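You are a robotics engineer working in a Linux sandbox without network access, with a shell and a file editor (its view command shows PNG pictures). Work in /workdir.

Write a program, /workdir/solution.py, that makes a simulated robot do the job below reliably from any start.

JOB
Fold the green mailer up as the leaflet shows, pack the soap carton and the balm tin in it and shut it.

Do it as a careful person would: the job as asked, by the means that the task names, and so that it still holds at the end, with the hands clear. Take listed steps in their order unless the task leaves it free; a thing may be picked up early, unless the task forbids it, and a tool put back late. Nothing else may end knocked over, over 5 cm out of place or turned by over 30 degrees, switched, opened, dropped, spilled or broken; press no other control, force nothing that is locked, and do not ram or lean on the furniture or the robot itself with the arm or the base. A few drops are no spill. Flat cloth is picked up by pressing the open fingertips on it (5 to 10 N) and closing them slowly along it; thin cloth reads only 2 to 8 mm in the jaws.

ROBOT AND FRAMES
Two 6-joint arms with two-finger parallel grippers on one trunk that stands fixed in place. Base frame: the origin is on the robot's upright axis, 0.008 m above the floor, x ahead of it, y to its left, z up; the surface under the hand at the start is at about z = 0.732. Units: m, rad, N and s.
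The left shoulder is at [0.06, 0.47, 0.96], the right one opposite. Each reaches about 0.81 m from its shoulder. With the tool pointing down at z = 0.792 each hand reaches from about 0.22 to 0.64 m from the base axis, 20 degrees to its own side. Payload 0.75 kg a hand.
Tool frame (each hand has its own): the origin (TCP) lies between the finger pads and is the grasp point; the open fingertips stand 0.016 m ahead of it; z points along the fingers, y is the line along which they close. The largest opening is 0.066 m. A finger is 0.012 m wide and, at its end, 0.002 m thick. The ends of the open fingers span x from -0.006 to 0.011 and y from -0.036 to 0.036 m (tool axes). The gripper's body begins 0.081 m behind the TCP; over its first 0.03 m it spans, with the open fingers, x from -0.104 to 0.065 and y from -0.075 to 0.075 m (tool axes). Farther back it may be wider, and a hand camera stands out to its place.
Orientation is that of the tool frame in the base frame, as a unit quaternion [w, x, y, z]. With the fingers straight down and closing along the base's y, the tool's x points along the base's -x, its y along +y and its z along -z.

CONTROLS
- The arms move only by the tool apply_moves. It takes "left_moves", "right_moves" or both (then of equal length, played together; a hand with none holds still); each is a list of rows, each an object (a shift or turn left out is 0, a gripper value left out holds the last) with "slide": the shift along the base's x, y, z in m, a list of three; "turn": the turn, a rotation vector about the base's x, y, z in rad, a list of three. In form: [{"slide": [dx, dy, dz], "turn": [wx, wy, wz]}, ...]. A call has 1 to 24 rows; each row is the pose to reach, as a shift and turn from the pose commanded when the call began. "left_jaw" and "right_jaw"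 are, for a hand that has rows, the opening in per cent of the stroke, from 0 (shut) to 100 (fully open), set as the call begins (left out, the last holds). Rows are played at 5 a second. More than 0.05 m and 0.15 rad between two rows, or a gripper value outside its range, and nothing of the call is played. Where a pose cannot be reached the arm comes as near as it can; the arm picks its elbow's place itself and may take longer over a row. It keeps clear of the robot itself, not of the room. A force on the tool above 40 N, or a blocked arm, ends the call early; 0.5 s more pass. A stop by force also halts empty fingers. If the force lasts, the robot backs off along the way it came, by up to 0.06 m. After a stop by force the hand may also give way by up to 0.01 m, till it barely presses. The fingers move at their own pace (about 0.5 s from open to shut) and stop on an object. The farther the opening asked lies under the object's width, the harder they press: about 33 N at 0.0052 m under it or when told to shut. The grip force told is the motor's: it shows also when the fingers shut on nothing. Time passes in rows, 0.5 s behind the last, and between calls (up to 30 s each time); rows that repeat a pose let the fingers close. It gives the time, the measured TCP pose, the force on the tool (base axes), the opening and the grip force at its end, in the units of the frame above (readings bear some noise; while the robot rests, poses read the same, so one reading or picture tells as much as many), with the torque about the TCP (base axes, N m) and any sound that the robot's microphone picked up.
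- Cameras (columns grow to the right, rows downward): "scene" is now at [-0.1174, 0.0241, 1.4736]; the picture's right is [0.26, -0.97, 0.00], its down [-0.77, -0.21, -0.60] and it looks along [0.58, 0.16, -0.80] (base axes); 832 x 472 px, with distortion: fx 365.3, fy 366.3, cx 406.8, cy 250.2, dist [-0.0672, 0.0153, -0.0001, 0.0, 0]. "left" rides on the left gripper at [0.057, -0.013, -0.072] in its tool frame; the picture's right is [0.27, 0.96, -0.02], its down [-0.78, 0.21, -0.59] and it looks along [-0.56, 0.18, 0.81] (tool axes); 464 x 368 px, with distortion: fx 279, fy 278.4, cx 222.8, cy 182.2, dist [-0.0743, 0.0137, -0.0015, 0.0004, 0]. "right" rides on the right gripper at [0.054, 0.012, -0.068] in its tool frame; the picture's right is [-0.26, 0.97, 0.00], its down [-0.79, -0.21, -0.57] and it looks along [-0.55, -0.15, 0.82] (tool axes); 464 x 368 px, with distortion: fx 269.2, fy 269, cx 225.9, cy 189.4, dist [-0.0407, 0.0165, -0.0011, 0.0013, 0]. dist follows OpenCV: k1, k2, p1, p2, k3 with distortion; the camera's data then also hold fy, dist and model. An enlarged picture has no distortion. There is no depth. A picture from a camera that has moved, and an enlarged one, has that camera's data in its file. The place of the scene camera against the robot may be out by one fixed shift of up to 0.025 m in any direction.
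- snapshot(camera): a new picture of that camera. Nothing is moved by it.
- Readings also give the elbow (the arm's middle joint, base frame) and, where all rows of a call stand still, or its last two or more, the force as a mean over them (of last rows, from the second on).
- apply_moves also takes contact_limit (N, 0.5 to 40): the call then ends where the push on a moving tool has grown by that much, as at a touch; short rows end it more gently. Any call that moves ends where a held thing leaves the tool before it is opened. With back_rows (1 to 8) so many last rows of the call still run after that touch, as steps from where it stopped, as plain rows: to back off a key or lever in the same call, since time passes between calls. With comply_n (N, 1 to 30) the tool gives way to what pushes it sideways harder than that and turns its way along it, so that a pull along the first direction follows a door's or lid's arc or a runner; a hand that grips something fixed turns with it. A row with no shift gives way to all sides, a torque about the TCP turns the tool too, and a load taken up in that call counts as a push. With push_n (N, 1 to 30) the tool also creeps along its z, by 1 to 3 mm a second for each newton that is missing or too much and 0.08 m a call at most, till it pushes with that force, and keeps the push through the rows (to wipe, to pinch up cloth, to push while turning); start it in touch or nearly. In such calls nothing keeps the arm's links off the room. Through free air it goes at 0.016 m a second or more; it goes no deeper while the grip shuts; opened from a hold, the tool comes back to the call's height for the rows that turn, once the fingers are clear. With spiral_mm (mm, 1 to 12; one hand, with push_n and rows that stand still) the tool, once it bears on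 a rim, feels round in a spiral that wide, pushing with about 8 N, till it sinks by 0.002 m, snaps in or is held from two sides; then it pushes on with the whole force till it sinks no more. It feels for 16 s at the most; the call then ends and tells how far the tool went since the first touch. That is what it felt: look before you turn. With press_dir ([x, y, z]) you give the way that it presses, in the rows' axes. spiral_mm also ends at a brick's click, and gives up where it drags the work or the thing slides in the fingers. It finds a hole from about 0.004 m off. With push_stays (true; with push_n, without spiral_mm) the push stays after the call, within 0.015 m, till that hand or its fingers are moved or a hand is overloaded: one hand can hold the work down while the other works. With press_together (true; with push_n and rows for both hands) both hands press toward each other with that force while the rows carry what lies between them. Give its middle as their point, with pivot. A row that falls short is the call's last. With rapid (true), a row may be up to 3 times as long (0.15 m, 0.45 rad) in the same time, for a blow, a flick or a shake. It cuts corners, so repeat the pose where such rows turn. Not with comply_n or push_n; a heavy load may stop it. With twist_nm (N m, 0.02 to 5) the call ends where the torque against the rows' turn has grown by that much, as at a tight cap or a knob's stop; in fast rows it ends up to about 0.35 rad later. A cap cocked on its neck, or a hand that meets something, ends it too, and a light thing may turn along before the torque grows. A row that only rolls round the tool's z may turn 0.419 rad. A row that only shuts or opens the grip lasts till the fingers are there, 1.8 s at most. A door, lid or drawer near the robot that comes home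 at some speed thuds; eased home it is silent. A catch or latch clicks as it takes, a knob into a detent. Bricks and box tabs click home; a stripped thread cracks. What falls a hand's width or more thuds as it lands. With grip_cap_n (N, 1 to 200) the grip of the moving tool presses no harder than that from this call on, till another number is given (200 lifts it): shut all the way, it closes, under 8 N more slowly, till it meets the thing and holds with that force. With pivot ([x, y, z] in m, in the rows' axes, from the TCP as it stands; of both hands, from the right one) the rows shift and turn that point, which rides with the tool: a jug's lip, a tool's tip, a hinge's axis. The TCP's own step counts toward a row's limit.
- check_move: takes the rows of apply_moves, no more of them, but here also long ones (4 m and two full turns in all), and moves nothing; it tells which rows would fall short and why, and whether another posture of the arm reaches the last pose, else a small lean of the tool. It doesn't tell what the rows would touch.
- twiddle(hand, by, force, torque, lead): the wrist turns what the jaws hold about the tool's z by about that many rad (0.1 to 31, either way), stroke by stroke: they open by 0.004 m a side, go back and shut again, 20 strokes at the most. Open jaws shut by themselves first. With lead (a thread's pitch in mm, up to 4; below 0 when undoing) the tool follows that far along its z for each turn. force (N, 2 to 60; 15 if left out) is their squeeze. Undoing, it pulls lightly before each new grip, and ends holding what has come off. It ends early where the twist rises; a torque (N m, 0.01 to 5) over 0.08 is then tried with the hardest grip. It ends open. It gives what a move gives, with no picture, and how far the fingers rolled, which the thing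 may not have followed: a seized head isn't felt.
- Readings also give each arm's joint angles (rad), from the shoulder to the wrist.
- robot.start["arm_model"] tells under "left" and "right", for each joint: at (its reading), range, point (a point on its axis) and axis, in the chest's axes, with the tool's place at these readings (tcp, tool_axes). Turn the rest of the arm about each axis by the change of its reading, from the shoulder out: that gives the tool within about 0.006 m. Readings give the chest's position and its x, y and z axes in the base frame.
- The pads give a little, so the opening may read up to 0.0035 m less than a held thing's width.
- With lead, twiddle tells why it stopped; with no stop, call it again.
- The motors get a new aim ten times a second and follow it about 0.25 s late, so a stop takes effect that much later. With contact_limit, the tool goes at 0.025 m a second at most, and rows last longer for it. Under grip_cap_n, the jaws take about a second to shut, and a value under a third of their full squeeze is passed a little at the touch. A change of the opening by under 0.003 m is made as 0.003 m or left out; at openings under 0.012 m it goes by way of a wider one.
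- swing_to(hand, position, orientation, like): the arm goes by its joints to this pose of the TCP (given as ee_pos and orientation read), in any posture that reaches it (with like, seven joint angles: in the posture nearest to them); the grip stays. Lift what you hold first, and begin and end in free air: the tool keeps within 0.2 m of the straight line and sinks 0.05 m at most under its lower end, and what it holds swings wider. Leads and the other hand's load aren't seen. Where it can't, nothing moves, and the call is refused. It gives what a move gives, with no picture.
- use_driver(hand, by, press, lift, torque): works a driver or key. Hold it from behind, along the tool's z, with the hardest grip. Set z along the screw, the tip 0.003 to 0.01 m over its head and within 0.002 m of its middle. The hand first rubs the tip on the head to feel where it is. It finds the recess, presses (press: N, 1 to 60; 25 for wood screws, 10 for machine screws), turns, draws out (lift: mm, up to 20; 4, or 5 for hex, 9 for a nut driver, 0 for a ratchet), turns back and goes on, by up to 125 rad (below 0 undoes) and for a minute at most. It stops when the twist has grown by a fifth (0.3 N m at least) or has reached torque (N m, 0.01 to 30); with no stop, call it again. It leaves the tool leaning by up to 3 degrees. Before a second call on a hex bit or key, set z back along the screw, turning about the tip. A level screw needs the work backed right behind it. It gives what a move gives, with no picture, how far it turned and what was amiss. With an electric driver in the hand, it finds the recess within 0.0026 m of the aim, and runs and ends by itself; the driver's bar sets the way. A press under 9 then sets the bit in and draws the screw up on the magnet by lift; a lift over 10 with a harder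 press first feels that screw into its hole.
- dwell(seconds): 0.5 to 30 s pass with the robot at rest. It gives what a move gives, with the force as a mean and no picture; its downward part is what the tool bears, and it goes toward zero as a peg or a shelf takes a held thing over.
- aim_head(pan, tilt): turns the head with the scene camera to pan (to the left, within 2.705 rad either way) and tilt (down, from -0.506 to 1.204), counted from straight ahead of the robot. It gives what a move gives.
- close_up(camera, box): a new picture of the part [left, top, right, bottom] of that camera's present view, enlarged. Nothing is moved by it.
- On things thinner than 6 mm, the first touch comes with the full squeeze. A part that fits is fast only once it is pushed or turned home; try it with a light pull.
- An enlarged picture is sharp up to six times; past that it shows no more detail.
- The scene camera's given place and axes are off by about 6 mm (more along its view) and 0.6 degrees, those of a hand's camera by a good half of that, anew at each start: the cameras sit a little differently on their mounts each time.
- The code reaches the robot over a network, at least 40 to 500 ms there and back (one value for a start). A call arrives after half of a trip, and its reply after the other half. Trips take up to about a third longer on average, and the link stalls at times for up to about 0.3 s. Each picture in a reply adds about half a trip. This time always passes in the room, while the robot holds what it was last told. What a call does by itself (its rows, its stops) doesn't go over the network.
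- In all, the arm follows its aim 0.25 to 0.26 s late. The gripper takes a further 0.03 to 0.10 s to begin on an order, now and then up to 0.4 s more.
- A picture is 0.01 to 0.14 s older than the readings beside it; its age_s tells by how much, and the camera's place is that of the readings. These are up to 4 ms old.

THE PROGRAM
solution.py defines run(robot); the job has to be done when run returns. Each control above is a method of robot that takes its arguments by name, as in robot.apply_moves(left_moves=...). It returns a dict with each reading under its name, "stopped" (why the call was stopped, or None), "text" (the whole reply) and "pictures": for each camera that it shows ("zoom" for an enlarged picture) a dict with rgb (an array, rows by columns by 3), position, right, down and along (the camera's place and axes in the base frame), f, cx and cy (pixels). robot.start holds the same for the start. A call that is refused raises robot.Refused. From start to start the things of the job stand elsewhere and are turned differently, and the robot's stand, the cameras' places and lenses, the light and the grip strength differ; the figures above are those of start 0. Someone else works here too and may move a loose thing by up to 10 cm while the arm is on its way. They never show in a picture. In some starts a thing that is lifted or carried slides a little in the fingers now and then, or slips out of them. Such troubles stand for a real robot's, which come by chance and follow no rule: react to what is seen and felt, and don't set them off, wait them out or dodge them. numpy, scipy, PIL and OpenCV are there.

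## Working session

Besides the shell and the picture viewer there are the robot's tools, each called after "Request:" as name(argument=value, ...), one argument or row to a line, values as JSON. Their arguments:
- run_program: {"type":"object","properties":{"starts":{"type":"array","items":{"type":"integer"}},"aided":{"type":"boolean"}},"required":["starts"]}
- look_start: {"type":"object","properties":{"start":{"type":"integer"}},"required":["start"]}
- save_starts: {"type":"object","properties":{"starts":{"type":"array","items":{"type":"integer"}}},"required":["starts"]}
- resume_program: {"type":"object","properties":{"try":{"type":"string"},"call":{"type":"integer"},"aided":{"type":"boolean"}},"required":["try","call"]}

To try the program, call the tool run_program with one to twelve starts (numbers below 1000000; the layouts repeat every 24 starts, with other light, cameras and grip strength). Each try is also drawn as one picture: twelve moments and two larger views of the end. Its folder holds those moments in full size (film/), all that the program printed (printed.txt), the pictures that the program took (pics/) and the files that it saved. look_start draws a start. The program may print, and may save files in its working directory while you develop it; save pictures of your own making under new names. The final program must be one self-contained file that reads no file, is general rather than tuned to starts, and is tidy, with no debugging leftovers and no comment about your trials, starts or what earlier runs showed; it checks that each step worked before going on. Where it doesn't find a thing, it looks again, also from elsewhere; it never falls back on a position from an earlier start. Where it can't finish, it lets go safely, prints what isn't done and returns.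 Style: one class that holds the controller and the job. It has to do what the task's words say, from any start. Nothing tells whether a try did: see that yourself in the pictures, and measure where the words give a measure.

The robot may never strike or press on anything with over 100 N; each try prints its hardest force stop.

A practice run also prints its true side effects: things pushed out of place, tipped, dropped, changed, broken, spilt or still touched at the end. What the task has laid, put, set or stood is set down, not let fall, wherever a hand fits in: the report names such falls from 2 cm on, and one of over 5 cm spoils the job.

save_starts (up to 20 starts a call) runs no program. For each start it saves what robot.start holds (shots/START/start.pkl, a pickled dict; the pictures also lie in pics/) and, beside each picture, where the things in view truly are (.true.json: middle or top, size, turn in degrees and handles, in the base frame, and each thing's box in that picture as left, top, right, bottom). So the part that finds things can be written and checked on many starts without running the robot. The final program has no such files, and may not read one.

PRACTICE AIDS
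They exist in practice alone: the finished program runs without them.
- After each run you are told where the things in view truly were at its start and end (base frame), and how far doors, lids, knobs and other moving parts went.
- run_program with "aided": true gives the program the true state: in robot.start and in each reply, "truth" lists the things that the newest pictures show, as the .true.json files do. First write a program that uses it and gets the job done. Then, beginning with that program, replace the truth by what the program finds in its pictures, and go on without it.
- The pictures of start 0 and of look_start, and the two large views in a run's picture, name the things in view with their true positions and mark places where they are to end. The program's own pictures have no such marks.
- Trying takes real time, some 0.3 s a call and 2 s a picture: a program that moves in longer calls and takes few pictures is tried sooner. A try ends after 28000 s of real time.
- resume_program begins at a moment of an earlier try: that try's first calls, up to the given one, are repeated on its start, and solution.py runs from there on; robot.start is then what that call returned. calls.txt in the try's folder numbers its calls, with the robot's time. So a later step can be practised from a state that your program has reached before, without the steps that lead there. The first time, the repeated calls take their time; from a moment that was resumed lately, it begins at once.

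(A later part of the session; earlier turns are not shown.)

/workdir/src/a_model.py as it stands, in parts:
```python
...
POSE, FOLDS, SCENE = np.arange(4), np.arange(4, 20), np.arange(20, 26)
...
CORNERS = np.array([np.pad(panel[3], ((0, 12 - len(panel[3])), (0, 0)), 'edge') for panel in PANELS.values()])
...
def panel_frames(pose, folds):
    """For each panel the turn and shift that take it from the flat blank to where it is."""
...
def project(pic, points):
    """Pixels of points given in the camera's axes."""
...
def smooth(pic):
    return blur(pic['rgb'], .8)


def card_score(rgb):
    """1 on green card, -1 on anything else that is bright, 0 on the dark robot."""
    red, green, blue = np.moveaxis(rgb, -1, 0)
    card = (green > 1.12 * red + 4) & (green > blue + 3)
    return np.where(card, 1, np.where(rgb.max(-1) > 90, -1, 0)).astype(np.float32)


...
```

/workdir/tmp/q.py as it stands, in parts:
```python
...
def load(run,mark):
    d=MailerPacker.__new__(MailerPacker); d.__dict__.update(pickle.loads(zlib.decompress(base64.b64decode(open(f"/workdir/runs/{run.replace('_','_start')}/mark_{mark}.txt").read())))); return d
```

```bash
cd /workdir && cat src/c_job.py
```

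```text
    def turned(self, hand, point, axis, degrees, press=0):
        """The way on which the hand turns about an axis through a point of the mailer's frame."""
        p, R, _ = self.goal[hand]
        point, axis = self.world(point), self.box_axes() @ axis
        turns = [rot(axis * rad(angle)) for angle in np.linspace(0, degrees, int(abs(degrees) / 10) + 2)[1:]]
        return [(point + turn @ (p - point), turn @ R, -press * Z) for turn in turns]

    def span(self, hand, point):
        """The level way, in the mailer's axes, from the hand's shoulder to a point."""
        return (point - self.local(SHOULDER[hand])) * [1, 1, 0]

    def jaws(self, hand, width, squeeze=200):
        self.go(hand, *[self.goal[hand]] * 4, jaws=width, grip_cap_n=squeeze)

    def relax(self, hand):
        """Stops pressing, wherever the hand has got to."""
        self.go(hand, (*self.true_pose(hand), 0 * Z), speed=40)

    def withdraw(self, hand, back, up=10):
        """Draws the fingers back along themselves, then lifts the hand."""
        shift = -back * self.goal[hand][1][:, 2] @ self.box_axes()
        self.go(hand, self.shifted(hand, 3 * Z), self.shifted(hand, shift), self.shifted(hand, shift + up * Z))

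    def park(self, hand):
        """Takes the hand out of the other's way and out of the scene camera's view of the work."""
        self.let_go(hand)
        self.swing(hand, (np.array([330., 110 - 370 * SIDE[hand], 980]), DOWNWARD, 0 * Z))

    # Holds

    def take(self, hand, name, grip, clear, width=50):
        """Shuts the fingers on a panel; grip() gives the pose, and the fingers are free so far back from it."""
        if self.holds.get(hand, [None])[0] == name:
            return
        self.let_go(hand)
        self.swing(hand, behind(grip(), clear + 35), jaws=width)
        self.look(hand)
        self.settle(hand, behind(grip(), clear))
        self.holds[hand] = name, clear, .7 * width
        self.go(hand, grip(), speed=60)
        self.jaws(hand, 0)
        require(self.opening(hand) > EMPTY, f'the fingers missed the {name}')
        require(self.lag(hand) < 10, f'the fingers are caught at the {name}')

    def let_go(self, hand):
        if hand in self.holds:
            _, clear, width = self.holds.pop(hand)
            if width:
                self.jaws(hand, width)
            self.withdraw(hand, clear + 35)

    def brace(self, hand, point, slope):
        """Holds the mailer down with shut fingertips."""
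        self.let_go(hand)
        axes = toward(-SIDE[hand] * X, -Z, slope), -SIDE[hand] * Y
        self.swing(hand, behind(self.at(point + 70 * Z, *axes), 40), jaws=0)
        self.settle(hand, self.at(point + 15 * Z, *axes))
        self.holds[hand] = 'brace', 35, 0
        self.go(hand, self.at(point, *axes), self.at(point, *axes, force=-12 * Z), speed=40)

    def drag(self, hand, point, shift):
        """Presses the fingertips on a point and slides what lies there, then takes the hand away."""
        def pose(point, press=0):
            span = self.span(hand, point)
            lean = np.interp(np.linalg.norm(span), (450, 650), (0, 30))
            return self.at(point, toward(-Z, unit(span), lean), np.cross(Z, span), force=-press * Z)
        self.swing(hand, pose(point + 70 * Z), jaws=12)
        self.settle(hand, pose(point + 10 * Z), speed=80)
        self.go(hand, pose(point, 8), speed=30)
        self.go(hand, pose(point + shift / 2, 8), pose(point + shift, 8), speed=60)
        self.withdraw(hand, 0, 60)
        self.park(hand)

    def carry(self, x, y, turn):
        """Slides the held mailer over the table."""
        held = {hand: (self.local(self.goal[hand][0]), self.box_axes().T @ self.goal[hand][1]) for hand in self.holds}
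        ways = {hand: [] for hand in held}
        for self.state[POSE] in np.linspace(self.state[POSE], [x, y, self.state[2], turn], 6):
            for hand, (p, R) in held.items():
                ways[hand].append((self.world(p), self.box_axes() @ R, 0 * Z))
        self.move(ways, speed=60)
        require(min(map(self.opening, held)) > EMPTY, 'the mailer slipped from the fingers')

    def tipped(self, side, degrees):
        """The way on which the hand on the other side raises this side of the mailer."""
        return self.turned(OTHER[side], -93 * SIDE[side] * X, -SIDE[side] * Y, degrees, 5 * (degrees < 0))

    def take_wall(self, hand, wall, x=40, slope=50, least=80):
        """Grips the front or back wall by its rim, from the hand's own side, and stands it upright."""
        s, out = SIDE[hand], OUTWARD[wall]

        def grip():
            up = toward(out, Z, max(self.fold(wall), least))
            return self.at(FOOT[wall] + s * x * X + 39 * up, toward(-s * X, -up, slope), s * np.cross(X, up))
        self.take(hand, wall + ' wall', grip, 45, 50 if wall == 'front' else 60)
        self.expect({wall: max(self.fold(wall), least)})
        self.bend(hand, wall, 90, 2)

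    def take_lid(self, hand, name='lid', x=68, y=202, slope=13, clear=70):
        """Grips the lid or one of its wings at a point of the flat blank, from the hand's own side."""
        def grip():
            point, axes = self.panel(name, [SIDE[hand] * x, y, 0])
            return self.at(point, toward(-SIDE[hand] * axes[:, 0], -axes[:, 1], slope), SIDE[hand] * axes[:, 2])
        self.take(hand, name, grip, clear, 44)

    def bend(self, hand, name, angle, press=0):
        """Turns the hand about a panel's crease till the panel is folded to an angle."""
        _, point, axis, _ = PANELS[name]
        point, axes = self.panel(name, point)
        self.go(hand, *self.turned(hand, point, axes @ axis, angle - self.fold(name), press), speed=70)
        self.expect({name: angle})

    def crease_wall(self, hand, wall, angle):
        """Holds the gripped wall so far past upright that it springs back to upright."""
        self.bend(hand, wall, angle, 2)
        self.robot.dwell(seconds=20)
        self.bend(hand, wall, 90, 2)
        require(self.opening(hand) > EMPTY, f'the {wall} wall slipped from the fingers')

    # Flaps that lie flat

    def flap_pose(self, crease, out, tilt, height=0, press=0, gap=STROKE, closing=1):
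        """The pose with one fingertip on a point and the other farther out, tipped over by tilt."""
        return self.at(crease + (3 + height) * Z, toward(-Z, out, tilt), closing * out, -closing * gap / 2, -press * Z)

    def lift_flap(self, name, crease, out, width, angle, closing=1):
        """Lifts a flat flap: one finger presses on its crease, the other on its edge, and the hand tips over."""
        def pose(*args, **kwargs):
            return self.flap_pose(crease + place * out, out, *args, closing=closing, **kwargs)
        hand, place, flush = 'left', -3, -2.7  # At this tilt one fingertip is on the card and the other on the table.
        self.let_go(hand)
        self.swing(hand, pose(0, 90), jaws=STROKE)
        for _ in range(8):
            self.look(hand)
            rest = self.fold(name)
            if rest > angle:
                return
            place = max(-3, width * np.cos(rad(rest)) + 4 - STROKE)
            self.settle(hand, pose(flush, 70), pose(flush, 10), speed=80)
            self.go(hand, pose(flush), pose(flush, press=11), speed=30)
            crease = crease + np.clip(self.true_pose(hand)[0] - self.goal[hand][0], -3, 3) * Z
            gap = width * np.cos(rad(rest)) - place
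            self.go(hand, *[pose(flush, press=11, gap=gap)] * 3, jaws=max(gap - 20, .56 * width), grip_cap_n=8)
            gap = self.opening(hand)
            try:
                self.go(hand, *[pose(tilt, press=11, gap=gap) for tilt in np.linspace(10, 47, 4)], speed=45)
                self.robot.dwell(seconds=5)
            finally:
                self.expect({name: rest + 15}, 15)
                self.go(hand, pose(47, 2, gap=gap))
                self.go(hand, *[pose(47, 8, gap=gap)] * 4, jaws=min(STROKE, gap + 20))
                self.go(hand, pose(37, 40), pose(0, 70), jaws=STROKE)
        raise RuntimeError(f'the {name} flap would not come up')

    def seize_flap(self, name, crease, out, width):
        """Lifts a flap and shuts the fingers on it, which stands it upright."""
        hand, pose = 'left', partial(self.flap_pose, crease - 3 * out, out, 0)
        self.lift_flap(name, crease, out, width, 45)
        self.settle(hand, pose(70), pose(10), speed=80)
        self.holds[hand] = name, 40, 50
        self.go(hand, pose(), pose(press=10), speed=30)
        for gap in (54, 42, 32, 22, 12, 0):
            self.go(hand, *[pose(press=10, gap=gap)] * 3, jaws=gap, grip_cap_n=8)
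        require(EMPTY < self.opening(hand) < 10, f'the fingers did not get the {name} flap')
        self.jaws(hand, 0)
        self.expect({name: 90})

    # The steps of the job

    def calibrate(self):
        """Finds the mailer, and learns from views of it how far cameras and arms are out."""
        self.find_mailer(176)
        for hand in SIDE:
            self.fit_fingers(hand, self.robot.start['pictures'][hand])
            self.look(hand, 40)
        for hand in SIDE:
            span = self.span(hand, 60 * Y)
            out = unit(span)
            point = 60 * Y - span + out * np.clip(span @ out - 90, 300, 525)
            for height, turn, lean in ((160, 0, 0), (140, 35, 25), (140, -35, -25)):
                across = np.cross(Z, rot(Z * rad(turn)) @ out)
                pointing = toward(toward(-Z, out, 10), across, lean)
                self.swing(hand, self.at(point + height * Z, pointing, across), jaws=STROKE)
                self.look(hand, 40)
            self.park(hand)

    def fetch(self):
        """Drags the mailer till its far end is in reach; dragged off its middle, it turns too."""
        def way(point):
            return self.local([*NEAR[:2], self.state[2]] + rot(Z * rad(NEAR[2])) @ point) - point
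        middle = 50 * Y + 3 * Z
        for _ in range(4):
            if np.linalg.norm(self.span('left', 260 * Y)) < 565:
                return
            lever = np.clip(rad(NEAR[2] - self.state[3]) * 150 ** 2 / np.linalg.norm(way(middle)), -95, 95)
            point = middle + lever * np.cross(unit(way(middle)), Z)
            self.drag('left', point, way(point))
            self.state[3] = (self.state[3] + NEAR[2]) / 2
            self.find_mailer(48)
        raise RuntimeError('the mailer is still out of reach')

    def lift_back(self):
        """Swings the lid over by its tuck, which brings the back wall up far enough to be gripped."""
        self.seize_flap('tuck', 229.5 * Y, Y, 56.5)
        self.carry(*NEAR)
        self.look()
        self.brace('right', np.array([108, -5, 3.]), 42)
        self.go('left', *[self.at(FOOT['back'] + 172 * toward(Y, Z, angle), toward(-Z, Y, max(0, angle - 40) * .3), Y)
                          for angle in [*range(5, 121, 5), 120, 120, *range(115, 54, -5)]], speed=100)
        self.let_go('right')
        self.carry(395, 235, -95)
        self.let_go('left')
        self.expect({'back': 48, 'lid': 8, 'tuck': 30})
        self.look()
        require(self.fold('back') > 30, 'the back wall did not come up')

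    def fold_front(self):
        """Lifts the front wall off the table and creases it."""
        self.brace('right', np.array([150, 0, 3.]), 55)
        self.lift_flap('front', np.array([-25, -56.5, 0]), -Y, 63.5, 48, -1)
        self.take_wall('left', 'front', 25, 90, 68)
        self.let_go('right')
        self.crease_wall('left', 'front', 142)

    def fold_back(self):
        """Hands the mailer over to the right hand, which creases the back wall."""
        self.take_wall('left', 'front')
        self.carry(358, 225, -112)
        self.take_wall('right', 'back', 115, 55, 52)
        self.park('left')
        self.carry(378, 228, -110)
        self.crease_wall('right', 'back', 138)
        self.carry(*WORKPLACE['left'])
        self.let_go('right')
        self.expect({'front': 86, 'back': 86})
        self.look()
        require(self.fold('back') > 70, 'the back wall does not stay up')

    def sweep(self, hand, name, hinge, lever, slope, skew=0):
        """Sweeps an ear or a wing round with shut fingertips, so far past square that it springs back to square."""
        side = SIDE[hand] * X

        def pose(angle, radius):
            point, axes = self.panel(PANELS[name][0], PANELS[name][1] + hinge * Y)
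            point += radius * toward(side, axes[:, 2], angle) + 4 * toward(side, axes[:, 2], angle - 90)
            ahead = toward(-side, Y, np.interp(angle, (30, 100), (0, skew)))
            return self.at(point, toward(ahead, -Z, slope), np.cross(Z, ahead))
        self.let_go(hand)
        self.swing(hand, behind(pose(-32, 45), 70), jaws=0)
        self.look()
        self.settle(hand, behind(pose(-32, 45), 35))
        self.expect({name: 80}, 30)
        angles = np.linspace(0, 153, 11)
        arc = list(map(pose, angles, np.interp(angles, (0, 45, 90, 153), (40, lever, lever, 40))))
        self.go(hand, pose(-32, 45), *arc, speed=50)
        self.robot.dwell(seconds=8)
        self.go(hand, *arc[:3:-1], pose(35, 80), behind(pose(35, 90), 50), speed=70)
        self.look()
        require(self.fold(name) > 62, f'the {name} does not stay folded')

    def hold_for(self, hand):
        """The other hand holds the mailer by its front wall, well within this one's reach."""
        self.take_wall(OTHER[hand], 'front')
        if np.abs(self.state[[0, 1, 3]] - WORKPLACE[hand]) @ [1, 1, 3] > 25:
            self.park(hand)
            self.go(OTHER[hand], *self.tipped(hand, 10), speed=50)
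            self.carry(*WORKPLACE[hand])
            self.go(OTHER[hand], *self.tipped(hand, -10), speed=50)

    def fold_ear(self, hand, wall):
        """Folds in the ear at this hand's end of the front or back wall."""
        self.hold_for(hand)
        self.sweep(hand, f'{hand} {wall} ear', 88 * OUTWARD[wall][1], 43, 51, 38 if wall == 'back' else -5)

    def side_pose(self, hand, out, up, slope=90, gap=0, press=0):
        """The pose at a side wall, with the upper or inner fingertip so far out and up; it leans away from the lid."""
        pointing = toward(toward(-SIDE[hand] * X, -Z, slope), Y, np.interp(slope, (55, 90), (0, 22)))
        point = np.array([SIDE[hand] * out, 0, up])
        return self.at(point, pointing, np.cross(Y, pointing), SIDE[hand] * gap / 2, -press * Z)

    def take_side(self, hand):
        self.take(hand, 'side wall', lambda: self.side_pose(hand, 90, 36), 50, 40)

    def lift_side(self, hand):
        """The other hand tips the mailer, so that this one gets under the side flap and creases it."""
        pose = partial(self.side_pose, hand, slope=32)
        self.let_go(hand)
        self.swing(hand, pose(255, 90), jaws=0)
        self.go(OTHER[hand], *self.tipped(hand, 24), speed=50)
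        self.settle(hand, pose(235, 62), pose(152, 56), speed=80)
        down = self.tipped(hand, -24)
        self.move({OTHER[hand]: down, hand: [pose(out, 54) for out in np.linspace(142, 120, len(down))]}, speed=50)
        self.go(hand, pose(99, 56), speed=50)
        self.robot.dwell(seconds=10)
        self.go(hand, pose(160, 54), pose(255, 90))
        self.expect({hand + ' outer': 48}, 15)
        self.look()
        require(self.fold(hand + ' outer') > 25, f'the {hand} side flap did not come up')

    def roll_side(self, hand):
        """Stands a side wall up, rolls its inner half over the ears and locks it."""
        pose = partial(self.side_pose, hand)
        self.let_go(hand)
        self.swing(hand, pose(235, 85, 32), jaws=0)
        self.look(hand)
        self.settle(hand, pose(170, 58, 32), pose(150, 66, 32), speed=60)
        self.go(hand, pose(138, 80, 36, 52), pose(120, 82, 42, 52), jaws=52, speed=60)
        self.holds[hand] = 'side wall', 70, 30
        way = (95, 84, 48), (63, 90, 54), (48, 70, 70), (50, 52, 90), (57, 32, 90)
        self.go(hand, *[pose(*step, 52) for step in way], speed=45)
        self.expect({hand + ' outer': 52, hand + ' top': 50, hand + ' inner': 58}, 15)
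        self.clicks = 0
        for gap, height in ((52, 20), (42, 14), (28, 14), (15, 14)):
            self.go(hand, *[pose(90, height)] * 3, jaws=gap, grip_cap_n=200)
        self.lock_side(hand)

    def lock_side(self, hand):
        """Strokes down the doubled wall with a light pinch till its tabs click into their slots."""
        pose, thinnest = partial(self.side_pose, hand, 90), STROKE
        for squeeze in (8, 13, 6, 15, 10):
            self.go(hand, *[pose(15)] * 3, pose(28), jaws=15, speed=30, grip_cap_n=200)
            self.jaws(hand, 0, squeeze)
            with suppress(RuntimeError):  # A stop by force only ends this stroke.
                self.go(hand, pose(20, press=8), pose(10, press=5 + 1.3 * squeeze), speed=20)
            self.relax(hand)
            thinnest = min(thinnest, self.opening(hand))
            if self.clicks > 1:
                break
        require(self.clicks or thinnest < LOCKED_THICKNESS, f'the tabs of the {hand} side did not click home')
        self.expect({f'{hand} {part}': angle for part, angle in LOCKED.items()}, 0)
        self.expect({'front': 89, 'back': 89}, 0)

    def open_lid(self, hand):
        """Creases the lid backward, out of the hands' way."""
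        if self.fold('lid') > -15:
            self.take_lid(hand)
            self.bend(hand, 'lid', -48)
            self.robot.dwell(seconds=10)
            self.bend(hand, 'lid', -28)

    def fold_right_side(self):
        """Folds and locks the right side while the left hand keeps the back wall upright by its ear."""
        def ear():
            return self.at(self.panel('left back ear', [-113, 95, 0])[0], toward(-Z, Y, self.fold('back') - 65), X)
        if self.fold('right outer') <= 25:
            self.hold_for('right')
            self.lift_side('right')
        self.park('right')
        self.take_wall('left', 'front')
        self.carry(335, 115, -88)
        self.take('left', 'back ear', ear, 40, 40)
        self.bend('left', 'back', 88, 6)
        self.open_lid('right')
        self.roll_side('right')

    def fold_left_side(self):
        """Folds and locks the left side while the right hand holds the finished one."""
        self.park('left')
        self.take_side('right')
        self.look()
        self.carry(395, 115, -100)
        if self.fold('left outer') <= 25:
            self.lift_side('left')
        self.roll_side('left')
```

```bash
cd /workdir && cat src/d_job.py; cat src/z_dev.py; ls jobs; cat jobs/a1.py jobs/rs.py
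```

```text
    def clear_tray(self):
        """Turns the open box to where the right hand reaches into it."""
        self.take_side('left')
        self.park('right')
        self.carry(350, 100, -47)
        self.park('left')

    def spot(self, name, view, middle, reach):
        """How surely a view shows an item about a point at its height, where its top is, and its turns."""
        pic, (eye, axes) = view[0], view[1](self.state)
        y, x = np.mgrid[-reach:reach + 1, -reach:reach + 1]
        from_above = sample(smooth(pic), project(pic, (middle + np.dstack([x, y, 0 * x]) - eye) @ axes))
        score, (u, v), turns = match_label(from_above, name)
        return score, middle + [u - reach, v - reach, 0], turns

    def find_item(self, name):
        """Looks for an item with the scene camera, and failing that with the hand's from several places."""
        middle = np.array([430, -120, self.state[2] + 27])
        within_reach = self.close_up(middle + [*product((-220, 220), (-340, 340), [0])], 0)
        score, top, turns = self.spot(name, within_reach, middle, 360)
        places = product((200, 330, 460), (-360, -220, -80), middle[2:])
        for place in sorted(places, key=lambda place: np.linalg.norm(place - top)):
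            if score < .45:
                self.swing('right', (place + 200 * Z, DOWNWARD, 0 * Z), jaws=STROKE)
                score, top, turns = self.spot(name, self.picture('right'), place + 100 * X, 170)
        require(score >= .45, f'the {name} is not to be seen')
        return top, turns

    def item_pose(self, point, ahead):
        """The pose that holds an item at a point, the fingers pointing down and a little ahead."""
        return self.at(point + 3 * ahead, toward(-Z, ahead, 24), np.cross(ahead, Z))

    def item_grip(self, top, turns):
        """The grip on an item that best keeps the joints from their ends and the hand off the box and the trunk."""
        def merit(pose):
            hull, q = HULL_POINTS @ pose[1].T + pose[0], self.posture('right', *pose[:2])
            trunk = np.maximum(hull[:, 0] - DECK[0], hull[:, 2] - DECK[1]).min()
            margin = min(40, 150 * slack(q), trunk, 10 + self.room('right', [pose])[0])
            return margin - 2 * np.abs(q - self.joints['right']).max()
        point = self.local(top - 16 * Z)
        return max((self.item_pose(point, toward(X, Y, turn - self.state[3])) for turn in turns), key=merit)

    def inspect(self, name, top, grip):
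        """Looks at an item with the hand's camera, from behind a grip on it."""
        self.swing('right', (grip[0] + grip[1] @ [20, 0, -95], *grip[1:]), jaws=STROKE)
        score, top, turns = self.spot(name, self.picture('right'), top, 130)
        require(score > .4, f'the {name} is not where it should be')
        return top, turns

    def is_packed(self, top):
        return (np.abs(self.local(top)[:2]) < [75, 45]).all()

    def pack(self, name):
        """Finds an item, draws it within reach if need be, puts it in the box and sees that it lies there."""
        hand, berth = 'right', BERTH[name]
        self.look()
        top, turns = self.find_item(name)
        for _ in range(5):
            if self.is_packed(top):
                return self.park(hand)
            grip = self.item_grip(top, turns)
            if slack(self.posture(hand, *grip[:2])) < 0:
                self.drag(hand, self.local(top), -50 * unit(self.span(hand, self.local(top))))
                top, turns = self.find_item(name)
                continue
            aim, (top, turns) = top, self.inspect(name, top, grip)
            if np.linalg.norm(top - aim) < 15:
                self.put_in(name, self.item_grip(top, turns))
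                top, turns = self.inspect(name, self.world(berth + 22 * Z), self.item_pose(berth + 5 * Z, Y))
        raise RuntimeError(f'the {name} is not in the box')

    def put_in(self, name, grip):
        """Sets an item down in its berth, or back where it was if that goes wrong."""
        hand = 'right'
        self.settle(hand, behind(grip, 30), speed=80)
        self.holds[hand] = name, 55, STROKE
        self.go(hand, grip, speed=50)
        require(self.lag(hand) < 10, f'the fingers stand on the {name}')
        self.jaws(hand, 0)
        width = self.opening(hand)
        require(36 < width < 58, f'the fingers missed the {name}')
        try:
            self.go(hand, self.shifted(hand, 12 * Z), self.shifted(hand, 80 * Z), speed=70)
            require(self.opening(hand) > width - 8, f'the {name} did not come up')
            self.swing(hand, self.item_pose(BERTH[name] - 8 * Y + 90 * Z, Y))
            self.settle(hand, self.item_pose(BERTH[name] + 40 * Z, Y), speed=60)
            require(self.opening(hand) > width - 8, f'the {name} slipped from the fingers')
            self.go(hand, self.item_pose(BERTH[name] + 5 * Z, Y), speed=40)
            require(self.lag(hand) < 14, f'the {name} is caught on the box')
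        except RuntimeError:
            if self.opening(hand) > 15:
                self.withdraw(hand, 0, 70)
                self.swing(hand, behind(grip, 40))
                self.go(hand, grip, speed=40)
            raise
        self.holds[hand] = name, 55, width + 7
        self.let_go(hand)

    def tuck_grip(self, hand, x, along, angle=None):
        """The pose that holds the tuck from the hand's own side, as it is or folded to an angle."""
        folds, s = self.state.copy(), SIDE[hand]
        if angle is not None:
            folds[CREASE['tuck']] = angle
        point, axes = self.panel('tuck', [s * x, 229.5 + along, 0], folds)
        return self.at(point, -s * X, -s * axes[:, 2])

    def take_tuck(self, hand, x=62, along=42):
        self.take(hand, 'tuck', partial(self.tuck_grip, hand, x, along), 75, 28)

    def square_box(self):
        """Brings the box to where both hands reach its lid."""
        if np.abs(self.state[[0, 1, 3]] - CLOSING_PLACE) @ [1, 1, 3] > 55:
            self.park('right')
            self.take_side('left')
            self.carry(*CLOSING_PLACE)

    def fold_tuck(self):
        """The left hand holds the lid while the right one creases the tuck."""
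        grip = partial(self.tuck_grip, 'right', 55, 36)
        self.square_box()
        self.take_lid('left')
        self.bend('left', 'lid', -10)
        self.take_tuck('right', 55, 36)
        self.go('right', *map(grip, np.linspace(self.fold('tuck'), 145, 14)))
        self.robot.dwell(seconds=10)
        self.go('right', *map(grip, np.linspace(145, 85, 6)))
        self.expect({'tuck': 85, 'right wing': -10})
        require(self.opening('right') > EMPTY, 'the tuck slipped from the fingers')

    def fold_wing(self, hand):
        """Bends a wing square in the fingers, as a push would only turn the box, and sweeps it on from there."""
        name = hand + ' wing'
        self.square_box()
        self.take_tuck(OTHER[hand])
        if self.fold(name) < 25:
            self.take_lid(hand, name, 114, 180, 56, 34)
            self.bend(hand, name, 75)
            self.bend(hand, name, 42)
        self.sweep(hand, name, 178, 50, 22)

    def shut(self):
        """Cups the lid's edge, pinches the tuck in so that it passes the front wall, and presses the lid home."""
        def pose(lid, below, tilt, gap=STROKE, off=1.5, press=0):
            pointing = toward(-Z, Y, tilt)
            point = LID_HINGE + (109.9 - below) * toward(Z, -Y, lid) + off * toward(Y, Z, lid)
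            return self.at(point, pointing, np.cross(X, pointing), gap / 2, -press * Z)
        hand = 'left'
        if self.fold('lid') < 0:
            self.take_tuck(hand)
            self.park('right')
            self.bend(hand, 'lid', 35)
            self.robot.dwell(seconds=10)
            self.bend(hand, 'lid', 15)
        self.let_go(hand)
        self.withdraw(hand, 0, 60)
        self.look()
        lid = min(self.fold('lid'), 46)
        tilt = np.interp(lid, (10, 46), (-25, -2))
        self.swing(hand, behind(pose(lid, 14, tilt, off=8), 60), jaws=STROKE)
        self.settle(hand, behind(pose(lid, 14, tilt, off=8), 25))
        self.go(hand, pose(lid, 14, tilt, off=6), speed=40)
        for angle, below, tilt in ((18, 22, -22), (32, 32, -14), (46, 42, -2)):
            if angle >= lid:
                self.settle(hand, pose(angle, below, tilt), speed=40)
        for gap, tilt in ((58, 2), (50, 6)):
            self.go(hand, *[pose(47, 42, tilt, gap)] * 2, jaws=gap)
        self.settle(hand, pose(57, 42, 14, 50), speed=40)
        self.go(hand, pose(70, 42, 22, 50), speed=40)
        self.go(hand, pose(73, 42, 10), pose(75, 42, 0), jaws=STROKE)
        self.go(hand, pose(82, 42, -5), pose(90, 42, -10), pose(90, 42, -10, press=12), speed=40)
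        self.robot.dwell(seconds=15)
        self.go(hand, pose(90, 42, -10, off=10), pose(90, 42, -10, off=80))
        self.check_lid(hand)

    def check_lid(self, hand):
        """Looks at the box from its side, where a lid that has sprung up stands out."""
        self.swing(hand, self.at(np.array([-170, -25, 155.]), toward(X, -Z, 68), Y))
        self.expect({'lid': 80}, 20)
        self.expect({'tuck': 88, 'left wing': 90, 'right wing': 90}, 1)
        self.doubt[POSE] = 10, 10, 0, 2
        self.scan_mailer(self.picture(hand))
        self.doubt[:] = 0
        self.park(hand)
        require(self.fold('lid') > 84, 'the lid does not stay shut')

    # The whole job

    def clear_hands(self):
        """Lets go with both hands and takes them out of the way."""
        for hand in SIDE:
            self.relax(hand)
            self.holds.setdefault(hand, ('nothing', 10, 0))
        for hand in reversed(list(self.holds)):
            self.let_go(hand)
        for hand in SIDE:
            self.park(hand)

    def recover(self):
        """Clears the hands and finds the mailer anew."""
        self.clear_hands()
        try:
            self.look()
        except RuntimeError:
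            self.find_mailer(64)

    def attempt(self, aim, step, *args):
        """Does a step, beginning it afresh when something goes wrong; tells whether it got done."""
        for again in range(4):
            try:
                if again:
                    self.recover()
                step(*args)
                return True
            except (RuntimeError, ValueError, cv2.error, self.robot.Refused) as trouble:
                print(f'Could not {aim}: {trouble}')
        return False

    def steps(self):
        """The job in the leaflet's order: each step's aim, its method and the method's arguments."""
        return [('find the mailer', self.calibrate),
                ('draw the mailer near', self.fetch),
                ('lift the back wall', self.lift_back),
                ('stand the front wall up', self.fold_front),
                ('stand the back wall up', self.fold_back),
                *[(f'fold the {hand} {wall} ear', self.fold_ear, hand, wall)
                  for hand in SIDE for wall in ('back', 'front')],
                ('lock the right side', self.fold_right_side),
                ('lock the left side', self.fold_left_side),
                ('turn the box for packing', self.clear_tray),
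                *[(f'pack the {name}', self.pack, name) for name in BERTH],
                ('fold the tuck', self.fold_tuck),
                *[(f'fold the {hand} wing', self.fold_wing, hand) for hand in SIDE],
                ('shut the lid', self.shut)]

    def work(self):
        steps = self.steps()
        while steps and self.attempt(*steps[0]):
            del steps[0]
        if steps:
            self.attempt('let go', self.clear_hands)
            print('Not done:', ', '.join(aim for aim, *_ in steps))
        else:
            print('The mailer is folded, packed and shut.')


import pickle, base64, zlib, traceback
SHORT = {'left': 'L', 'right': 'R', 'front': 'f', 'back': 'b', 'wall': '', 'ear': 'E', 'outer': 'o', 'inner': 'i', 'top': 't', 'lid': 'lid', 'wing': 'W', 'tuck': 'tuck', 'flap': ''}
short = lambda n: ''.join(SHORT[w] for w in n.replace('lid wing', 'wing').split())
KEEP = 'state cov goal command joints drift trim'.split()


class Spy:
    def __init__(s, robot):
        s.r = robot; s.n = 0; s.T = {}; s.now = {}; s.start = robot.start; s.Refused = robot.Refused; s.note(robot.start)

    def note(s, r):
        if r.get('truth'): s.now = {}
        for t in r.get('truth', []):
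            o = s.T.get(t['name'])
            if o and 'green' not in t['name'] and t['name'] not in BERTH and 'centre' in t and np.linalg.norm(np.subtract(o['centre'], t['centre'])) > .002: s.say('!moved', t['name'], o['centre'], t['centre'], t['yaw'])
            s.T[t['name']] = t
            if 'now' in t and 'mailer' in t['name']: s.now[short(t['name'][13:])] = t['now']

    def __getattr__(s, name):
        def f(**k):
            try: r = getattr(s.r, name)(**k)
            except s.Refused as e: s.say('!refused', name, k.get('hand'), str(e)[:150]); raise
            s.n += 1; s.note(r)
            if name != 'apply_moves' and 'heard' in r.get('text', ''): s.say('!heard in', name, re.findall('heard.*', r['text']))
            if r.get('stopped'): s.say('#stop', name, r['stopped'][:260])
            return r
        return f


class Dev(MailerPacker):
    clicks = 0

    def __init__(s, robot):
        spy = Spy(robot); s.log = open('log.txt', 'w'); s.rec = []; spy.say = s.P; s.robot = spy
        if SAVED:
            s.__dict__.update(pickle.loads(zlib.decompress(base64.b64decode(SAVED)))); s.robot = spy; spy.n = s.calls
        else:
            super().__init__(spy)

    def P(s, *a): s.log.write(' '.join(map(str, (s.robot.n, *a))) + '\n'); s.log.flush()

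    def mark(s, name):
        s.calls = s.robot.n; d = {k: v for k, v in s.__dict__.items() if k not in ('robot', 'log', 'rec')}
        d['scene'] = dict(s.scene, rgb=s.scene['rgb'] * 0); d['reading'] = dict(s.reading, pictures={}, truth=[], arm_model=0)
        open(f'mark_{name}.txt', 'w').write(base64.b64encode(zlib.compress(pickle.dumps(d))).decode()); s.P('=====', name)

    def truth(s):
        m = s.robot.T.get('green mailer')
        if not m: return ''
        return 'M%d,%d,%d,t%d ' % (m['centre'][0] * 1000, m['centre'][1] * 1000, m['yaw'], m['tilt']) + ' '.join(f'{k}={v:.0f}' for k, v in sorted(s.robot.now.items()) if abs(v) >= 3 and not (k[0] in 'LR' and k[1] != 'W' and s.fold({'L': 'left', 'R': 'right'}[k[0]] + ' inner') > 98))

    def move(s, ways, **k):
        try: super().move(ways, **k)
        finally:
            f = lambda v: ','.join('%d' % round(x) for x in v); t = ''
            for h in ways:
                p, R = s.true_pose(h); c, C, _ = s.goal[h]; a = s.local(p + R @ FINGERTIP)
                t += f"{h[0]} {f(a)} e{f(a - s.local(c + C @ FINGERTIP))} F{f(s.reading[h + '_contact_force'] @ s.box_axes())} w{s.opening(h):.1f} g{s.reading[h + '_grasp_force']:.0f} "
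            extra = ['!' + l[:170] for l in s.reading['text'].split('\n') if 'held thing left' not in l and any(w in l for w in ('sound', 'stopped', 'short', 'heard', 'click', 'reach'))]
            who = [f.name for f in traceback.extract_stack()[::-1] if f.name not in ('move', 'go', 'settle')][0]
            s.P(who, t + s.truth(), *extra)
            if s.tight[0] < .03: s.P('!tight', who, s.tight[1], round(s.tight[0], 2))
            s.tight = 9, ''

    def update(s, *a):
        s.fits = super().update(*a); return s.fits

    def fit_mailer(s, view, reaches):
        tips = lambda: np.array([s.local(p + R @ FINGERTIP) for p, R in map(s.true_pose, SIDE)])
        t0 = tips(); ok = super().fit_mailer(view, reaches); frames = panel_frames(s.state[POSE], s.state[FOLDS]); pic, place, parts = view
        eye, axes = place(s.state); im = pic['rgb'][..., ::-1].copy()
        for uv in rim_in_view(pic, frames, eye, axes)[1]: cv2.circle(im, tuple(np.int32(uv + .5)), 1, (0, 0, 255), -1)
        for uv in find_edges(pic, frames, eye, axes, 3)[1]: cv2.circle(im, tuple(np.int32(uv + .5)), 1, (255, 0, 0), -1)
        cv2.imwrite(f'fit_{s.robot.n:03d}.jpg', im)
        head = ('fit' if ok else '!NOFIT') + f' {s.fits.sum()}/{len(s.fits)}'
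        if len(parts) > 6: s.P('hand' + head, (tips() - t0)[int(parts[0] > 30)].round(1)); return ok
        s.rec.append(dict(n=s.robot.n, pic=dict(pic, rgb=cv2.imencode('.jpg', pic['rgb'])[1]), eye=eye, axes=axes, after=s.state.copy(), now=dict(s.robot.now), before=getattr(s, 'pre', None)))
        m = s.robot.T.get('green mailer'); off = ''
        if m: off = 'off %.0f,%.0f,%.0f,%.0f t%d' % (*(np.r_[np.array(m['centre']) * 1000 - 1.5 * Z, m['yaw']] - s.state[POSE]), m['tilt'])
        now = s.robot.now
        s.P(head, '%.0f,%.0f,%.0f,%.0f' % tuple(s.state[POSE]), off,
            ' '.join(f'{short(n)}={s.fold(n):.0f}' + (f'(#{now[short(n)]:.0f})' if abs(now.get(short(n), s.fold(n)) - s.fold(n)) > 6 else '') for n in CREASE if max(abs(s.fold(n)), abs(now.get(short(n), 0))) >= 4 and (CREASE[n] in s.loose or s.fold(n) == 0)))
        return ok

    def scan_mailer(s, view):
        s.pre = s.state.copy(), s.doubt.copy(); super().scan_mailer(view)
        if len(view[2]) > 6:
            pic = view[0]; im = pic['rgb'][..., ::-1].copy()
            for uv in rim_in_view(pic, panel_frames(s.state[POSE], s.state[FOLDS]), *view[1](s.state))[1]: cv2.circle(im, tuple(np.int32(uv + .5)), 1, (0, 0, 255), -1)
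            cv2.imwrite(f'side_{s.robot.n:03d}.jpg', im); s.P('side', s.state[POSE].round(), 'lid', s.fold('lid'), s.truth())

    def lock_side(s, hand):
        s.mark('pinch_' + hand); super().lock_side(hand)

    def peek(s):
        s.close_up(np.array([s.world(np.array(p)) for p in ((-170, -80, 0), (170, -80, 0), (-170, 80, 150), (170, 80, 150))]), 5)

    def attempt(s, aim, step, *a):
        ok = super().attempt(aim, step, *a)
        if ok: s.mark('_'.join([step.__name__, *a]).replace(' ', '_'))
        return ok

    def steps(s):
        L = super().steps(); names = ['_'.join([t[1].__name__, *t[2:]]).replace(' ', '_') for t in L]
        if FROM.startswith('pinch_'):
            h = FROM[6:]; return [('lock', s.lock_side, h)] + L[names.index(f'fold_{h}_side') + 1:]
        return L[names.index(FROM) + 1 if FROM else 0:]

    def order(s, hand, p, R, force):
        r = super().order(hand, p, R, force); q = s.joints[hand]
        m = np.minimum(q - JOINT_LOW, JOINT_HIGH - q)
        if m.min() < s.tight[0]: s.tight = m.min(), f'{hand[0]}q{m.argmin()}'
        return r

    tight = 9, ''

    def spot(s, name, view, middle, reach):
        score, top, turns = r = super().spot(name, view, middle, reach); t, m = s.robot.T.get(name), s.robot.T.get('green mailer')
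        s.P('spot', name[:4], reach, '%.2f' % score, top[:2].round(), turns[0], 'local', s.local(top)[:2].round(), *([] if not t else ['true', (np.array(t['centre']) * 1000).round(), t['yaw'], t['tilt']]))
        return r


_match = match_label
def match_label(rgb, name):
    global NTOP; NTOP += 1
    if NTOP < 14: cv2.imwrite(f'top_{NTOP:02d}_{name[:4]}.jpg', np.uint8(rgb[..., ::-1]))
    return _match(rgb, name)
NTOP = 0


def run(robot):
    np.set_printoptions(precision=2, suppress=True, linewidth=200)
    d = Dev(robot); globals()['print'] = lambda *a: d.P('!', *a)
    try: job(d)
    except RuntimeError as e: d.P('!ERR', e)
    except Exception: d.P('!', traceback.format_exc()[-700:])
    finally: pickle.dump(d.rec, open('rec.pkl', 'wb'))
a1.py
a2.py
e1.py
e2.py
head.py
j1.py
j10.py
j11.py
j12.py
j13.py
j14.py
j15.py
j16.py
j17.py
j18.py
j19.py
j2.py
j20.py
j21.py
j22.py
j23.py
j3.py
j4.py
j5.py
j6.py
j7.py
j8.py
j9.py
none.py
p1.py
rs.py
s1.py
s2.py
tk.py
def job(d): d.work()
def job(d):
    for t in d.steps():
        if not d.attempt(*t) or t[1].__name__ == 'fold_right_side': break
```

View /workdir/runs/103_start21/fit_226.jpg

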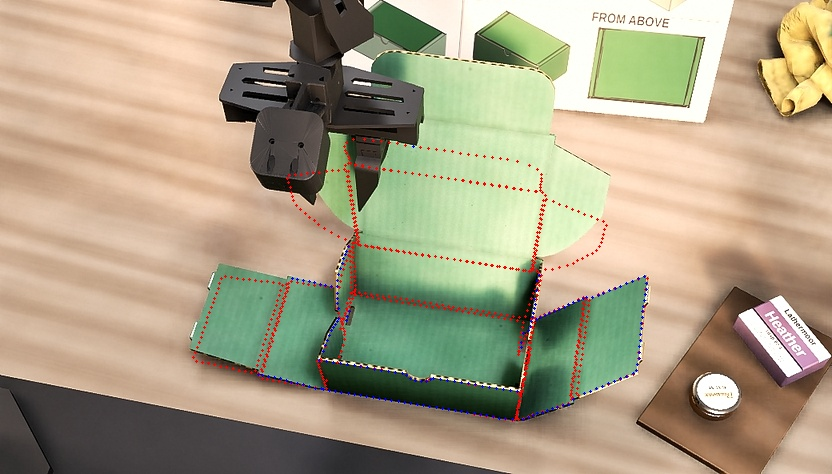

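```bash
cd /workdir && cat tmp/q.py; cat > tmp/cs.py <<'E'
import pickle, cv2, numpy as np, sys
exec(open('src/a_model.py').read())
rec = pickle.load(open('runs/103_start21/rec.pkl','rb'))
out=[]
for r in rec:
    if r['n'] in (219,226,234):
        rgb = cv2.imdecode(r['pic']['rgb'],1); pic=dict(r['pic'],rgb=rgb)
        s = smooth(pic); c = card_score(s)
        print(r['n'], rgb.shape, [s[y,x].round() for x,y in ((470,90),(470,160),(470,210),(570,200),(450,270),(430,330),(250,330),(700,200),(150,150),(600,130))])
        out.append(np.hstack([rgb[...,::-1], np.dstack([np.uint8((c+1)*127)]*3)]))
h=max(o.shape[1] for o in out)
cv2.imwrite('tmp/m.png', cv2.resize(np.vstack([np.pad(o,((0,0),(0,h-o.shape[1]),(0,0))) for o in out]),None,fx=.8,fy=.8))
E
python3 tmp/cs.py; ls runs | wc -l; ls runs/*/rec.pkl | wc -l; du -sh runs; ls runs/102_start21 runs/102_start21/pics | head -30
```

```text
import sys; sys.dont_write_bytecode=True
sys.path.insert(0,'/workdir'); from solution import *
def load(run,mark):
    d=MailerPacker.__new__(MailerPacker); d.__dict__.update(pickle.loads(zlib.decompress(base64.b64decode(open(f"/workdir/runs/{run.replace('_','_start')}/mark_{mark}.txt").read())))); return d
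219 (474, 832, 3) [array([156., 197., 142.], dtype=float32), array([147., 194., 142.], dtype=float32), array([149., 192., 139.], dtype=float32), array([212., 237., 187.], dtype=float32), array([112., 161., 113.], dtype=float32), array([ 87., 146., 111.], dtype=float32), array([75., 67., 58.], dtype=float32), array([252., 217., 191.], dtype=float32), array([76., 60., 48.], dtype=float32), array([244., 207., 175.], dtype=float32)]
226 (474, 832, 3) [array([195., 224., 171.], dtype=float32), array([204., 228., 179.], dtype=float32), array([207., 234., 184.], dtype=float32), array([218., 242., 193.], dtype=float32), array([186., 218., 164.], dtype=float32), array([ 92., 153., 117.], dtype=float32), array([108., 164., 129.], dtype=float32), array([249., 217., 188.], dtype=float32), array([215., 177., 145.], dtype=float32), array([255., 226., 198.], dtype=float32)]
234 (474, 832, 3) [array([189., 219., 166.], dtype=float32), array([210., 235., 185.], dtype=float32), array([204., 231., 181.], dtype=float32), array([56., 60., 35.], dtype=float32), array([ 81., 134., 104.], dtype=float32), array([ 98., 156., 121.], dtype=float32), array([73., 64., 60.], dtype=float32), array([239., 203., 173.], dtype=float32), array([62., 51., 38.], dtype=float32), array([223., 244., 195.], dtype=float32)]
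165
138
4.5G	runs
runs/102_start21:
calls.txt
film
film.png
pics
printed.txt
solution.py

runs/102_start21/pics:
000_left.json
000_left.png
000_right.json
000_right.png
000_scene.json
000_scene.png
003_scene.json
003_scene.png
004_zoom.json
004_zoom.png
005_zoom.json
005_zoom.png
006_left.json
006_left.png
008_zoom.json
008_zoom.png
009_right.json
009_right.png
012_zoom.json
012_zoom.png
013_left.json
```

View /workdir/tmp/m.png

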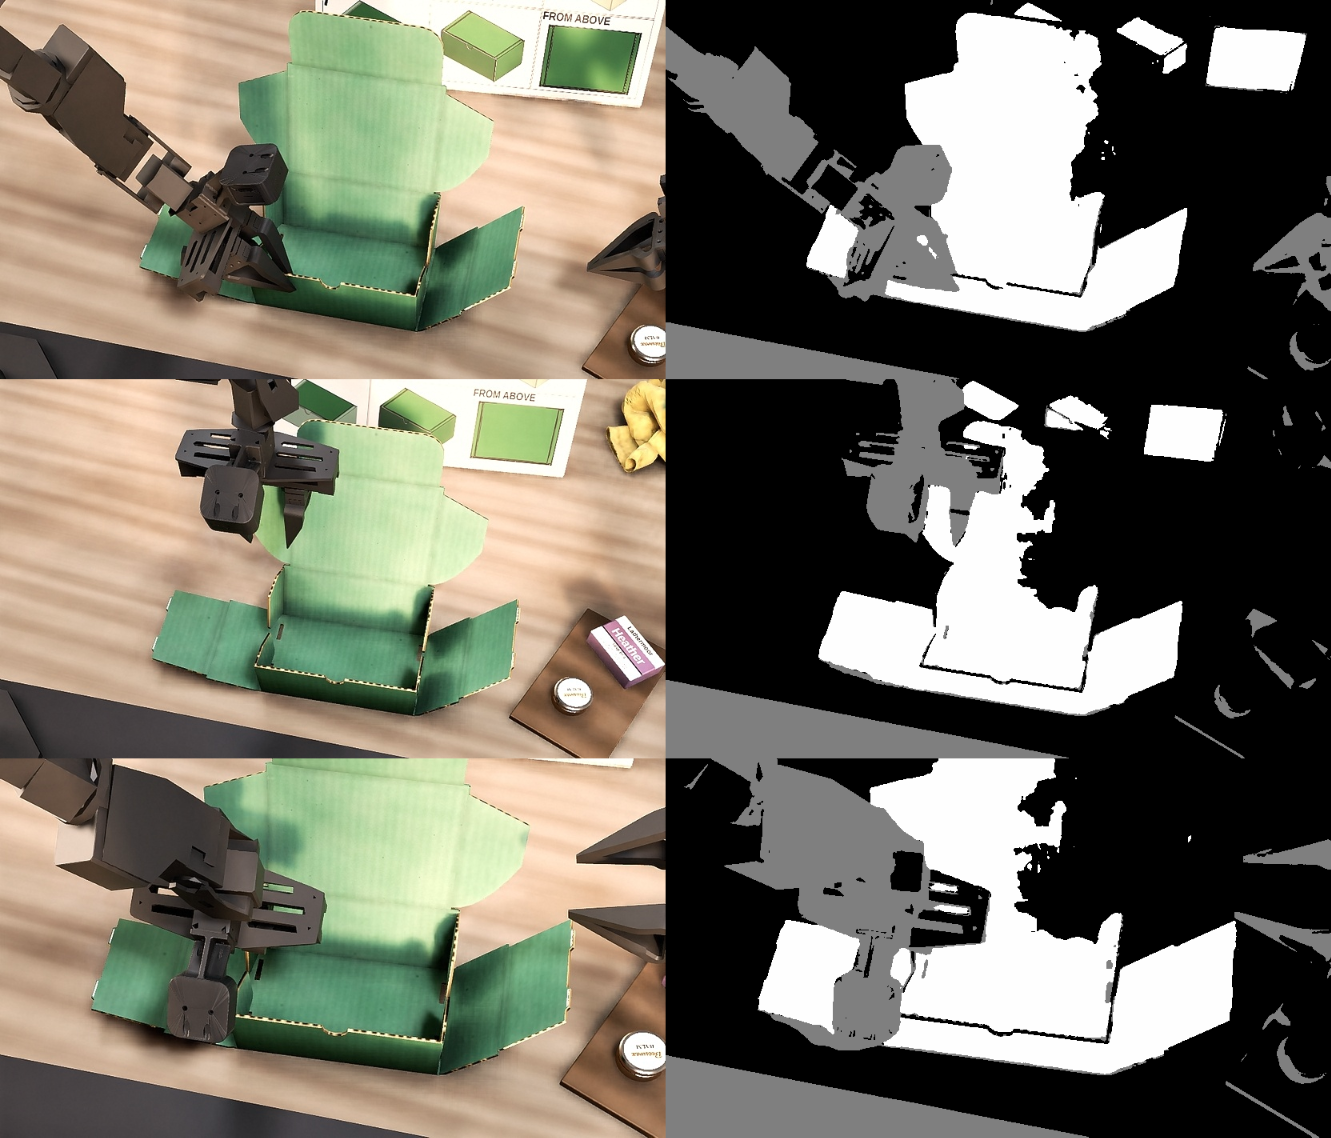

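```bash
cd /workdir && ls runs | tr '\n' ' '; ls shots | tr '\n' ' '; nproc; cat > tmp/cs2.py <<'E'
import pickle, cv2, numpy as np, sys, glob
exec(open('src/a_model.py').read())
IN={}; OUT={}
for f in sorted(glob.glob('runs/*/rec.pkl')):
    try: rec = pickle.load(open(f,'rb'))
    except Exception: continue
    st=int(f.split('start')[1].split('/')[0])
    for r in rec[::2]:
        if len(r['after'])!=82: continue
        rgb = cv2.imdecode(r['pic']['rgb'],1); pic=dict(r['pic'],rgb=rgb); s=smooth(pic)
        R,t=panel_frames(r['after'][POSE],r['after'][FOLDS]); m=np.zeros(rgb.shape[:2],np.uint8)
        for o in project(pic,(np.einsum('kij,knj->kni',R[:,:,:2],CORNERS)+t[:,None]-r['eye'])@r['axes']): cv2.fillPoly(m,[np.int32(o*16)],1,shift=4)
        IN.setdefault(st,[]).append(s[cv2.erode(m,np.ones((11,11)))>0][::23]); OUT.setdefault(st,[]).append(s[cv2.dilate(m,np.ones((21,21)))==0][::61])
IN={k:np.vstack(v) for k,v in IN.items()}; OUT={k:np.vstack(v) for k,v in OUT.items()}
pickle.dump((IN,OUT),open('tmp/cols.pkl','wb'))
for k in sorted(IN):
    a,b=IN[k],OUT[k]; a=a[a.max(1)>150]; 
    w=b[(b.min(1)>200)]
    print(k,len(a),'in miss %.3f'%(card_score(a)<0).mean(),'bg med',np.median(b,0).round(),'white g-r pct',np.percentile(w[:,1]-w[:,0],[50,90,99]).round() if len(w) else '', 'g-b',np.percentile(w[:,1]-w[:,2],[10,50,90]).round() if len(w) else '', 'card max', np.percentile(a[:,1],99).round())
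E
python3 tmp/cs2.py
```

```text
002_start0 004_start11 005_start11 006_start1 007_start1 008_start1 009_start1 010_start1 011_start1 012_start1 013_start11 014_start11 015_start11 016_start1 017_start1 018_start1 019_start1 020_start1 021_start1 022_start1 023_start1 024_start1 025_start1 026_start10 027_start10 028_start10 029_start10 030_start10 031_start10 032_start10 033_start10 034_start10 035_start10 036_start10 037_start10 038_start10 039_start10 040_start10 041_start10 042_start10 043_start10 044_start10 045_start10 046_start10 047_start10 048_start10 049_start10 050_start10 051_start10 052_start10 053_start10 054_start10 055_start10 056_start10 057_start10 058_start10 059_start10 060_start10 061_start10 062_start10 063_start10 064_start10 065_start10 066_start10 067_start10 068_start10 069_start10 070_start10 071_start10 072_start10 073_start10 074_start10 075_start10 076_start10 077_start0 077_start1 077_start3 077_start5 078_start0 078_start1 078_start3 078_start5 079_start5 080_start0 080_start2 080_start4 080_start6 080_start7 080_start8 081_start0 082_start6 083_start11 083_start12 083_start13 083_start2 083_start5 083_start9 087_start104 087_start25 087_start27 087_start34 087_start48 087_start55 088_start104 088_start25 088_start27 088_start34 088_start48 088_start55 089_start34 090_start34 091_start34 092_start25 092_start28 092_start30 092_start32 092_start34 092_start35 092_start36 092_start37 093_start36 094_start36 095_start36 096_start36 096_start49 096_start50 096_start51 096_start53 096_start57 097_start36 097_start49 097_start50 097_start51 097_start53 097_start57 098_start24 098_start29 099_start52 099_start54 099_start58 099_start59 099_start61 099_start72 100_start36 100_start50 100_start58 100_start59 101_start54 101_start58 101_start59 101_start60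 101_start75 101_start81 102_start14 102_start15 102_start16 102_start17 102_start18 102_start19 102_start20 102_start21 102_start22 102_start23 103_start21 103_start45 0 1 10 100 101 102 103 104 105 106 107 108 109 11 12 120 121 122 13 133 2 24 25 26 27 28 29 3 30 31 32 33 34 35 36 37 4 48 49 5 50 51 52 53 54 55 56 57 58 59 6 60 61 7 72 73 74 75 76 77 78 79 8 80 81 82 83 84 85 9 96 97 98 99 2Traceback (most recent call last):
  File "/workdir/tmp/cs2.py", line 9, in <module>
    if len(r['after'])!=82: continue
           ~^^^^^^^^^
KeyError: 'after'
```

```bash
cd /workdir && sed -i "s/if len(r\['after'\])!=82/if not isinstance(r,dict) or len(r.get('after',[]))!=82/" tmp/cs2.py && python3 tmp/cs2.py
```

```text
bash: 18585 Killed                     python3 tmp/cs2.py
```

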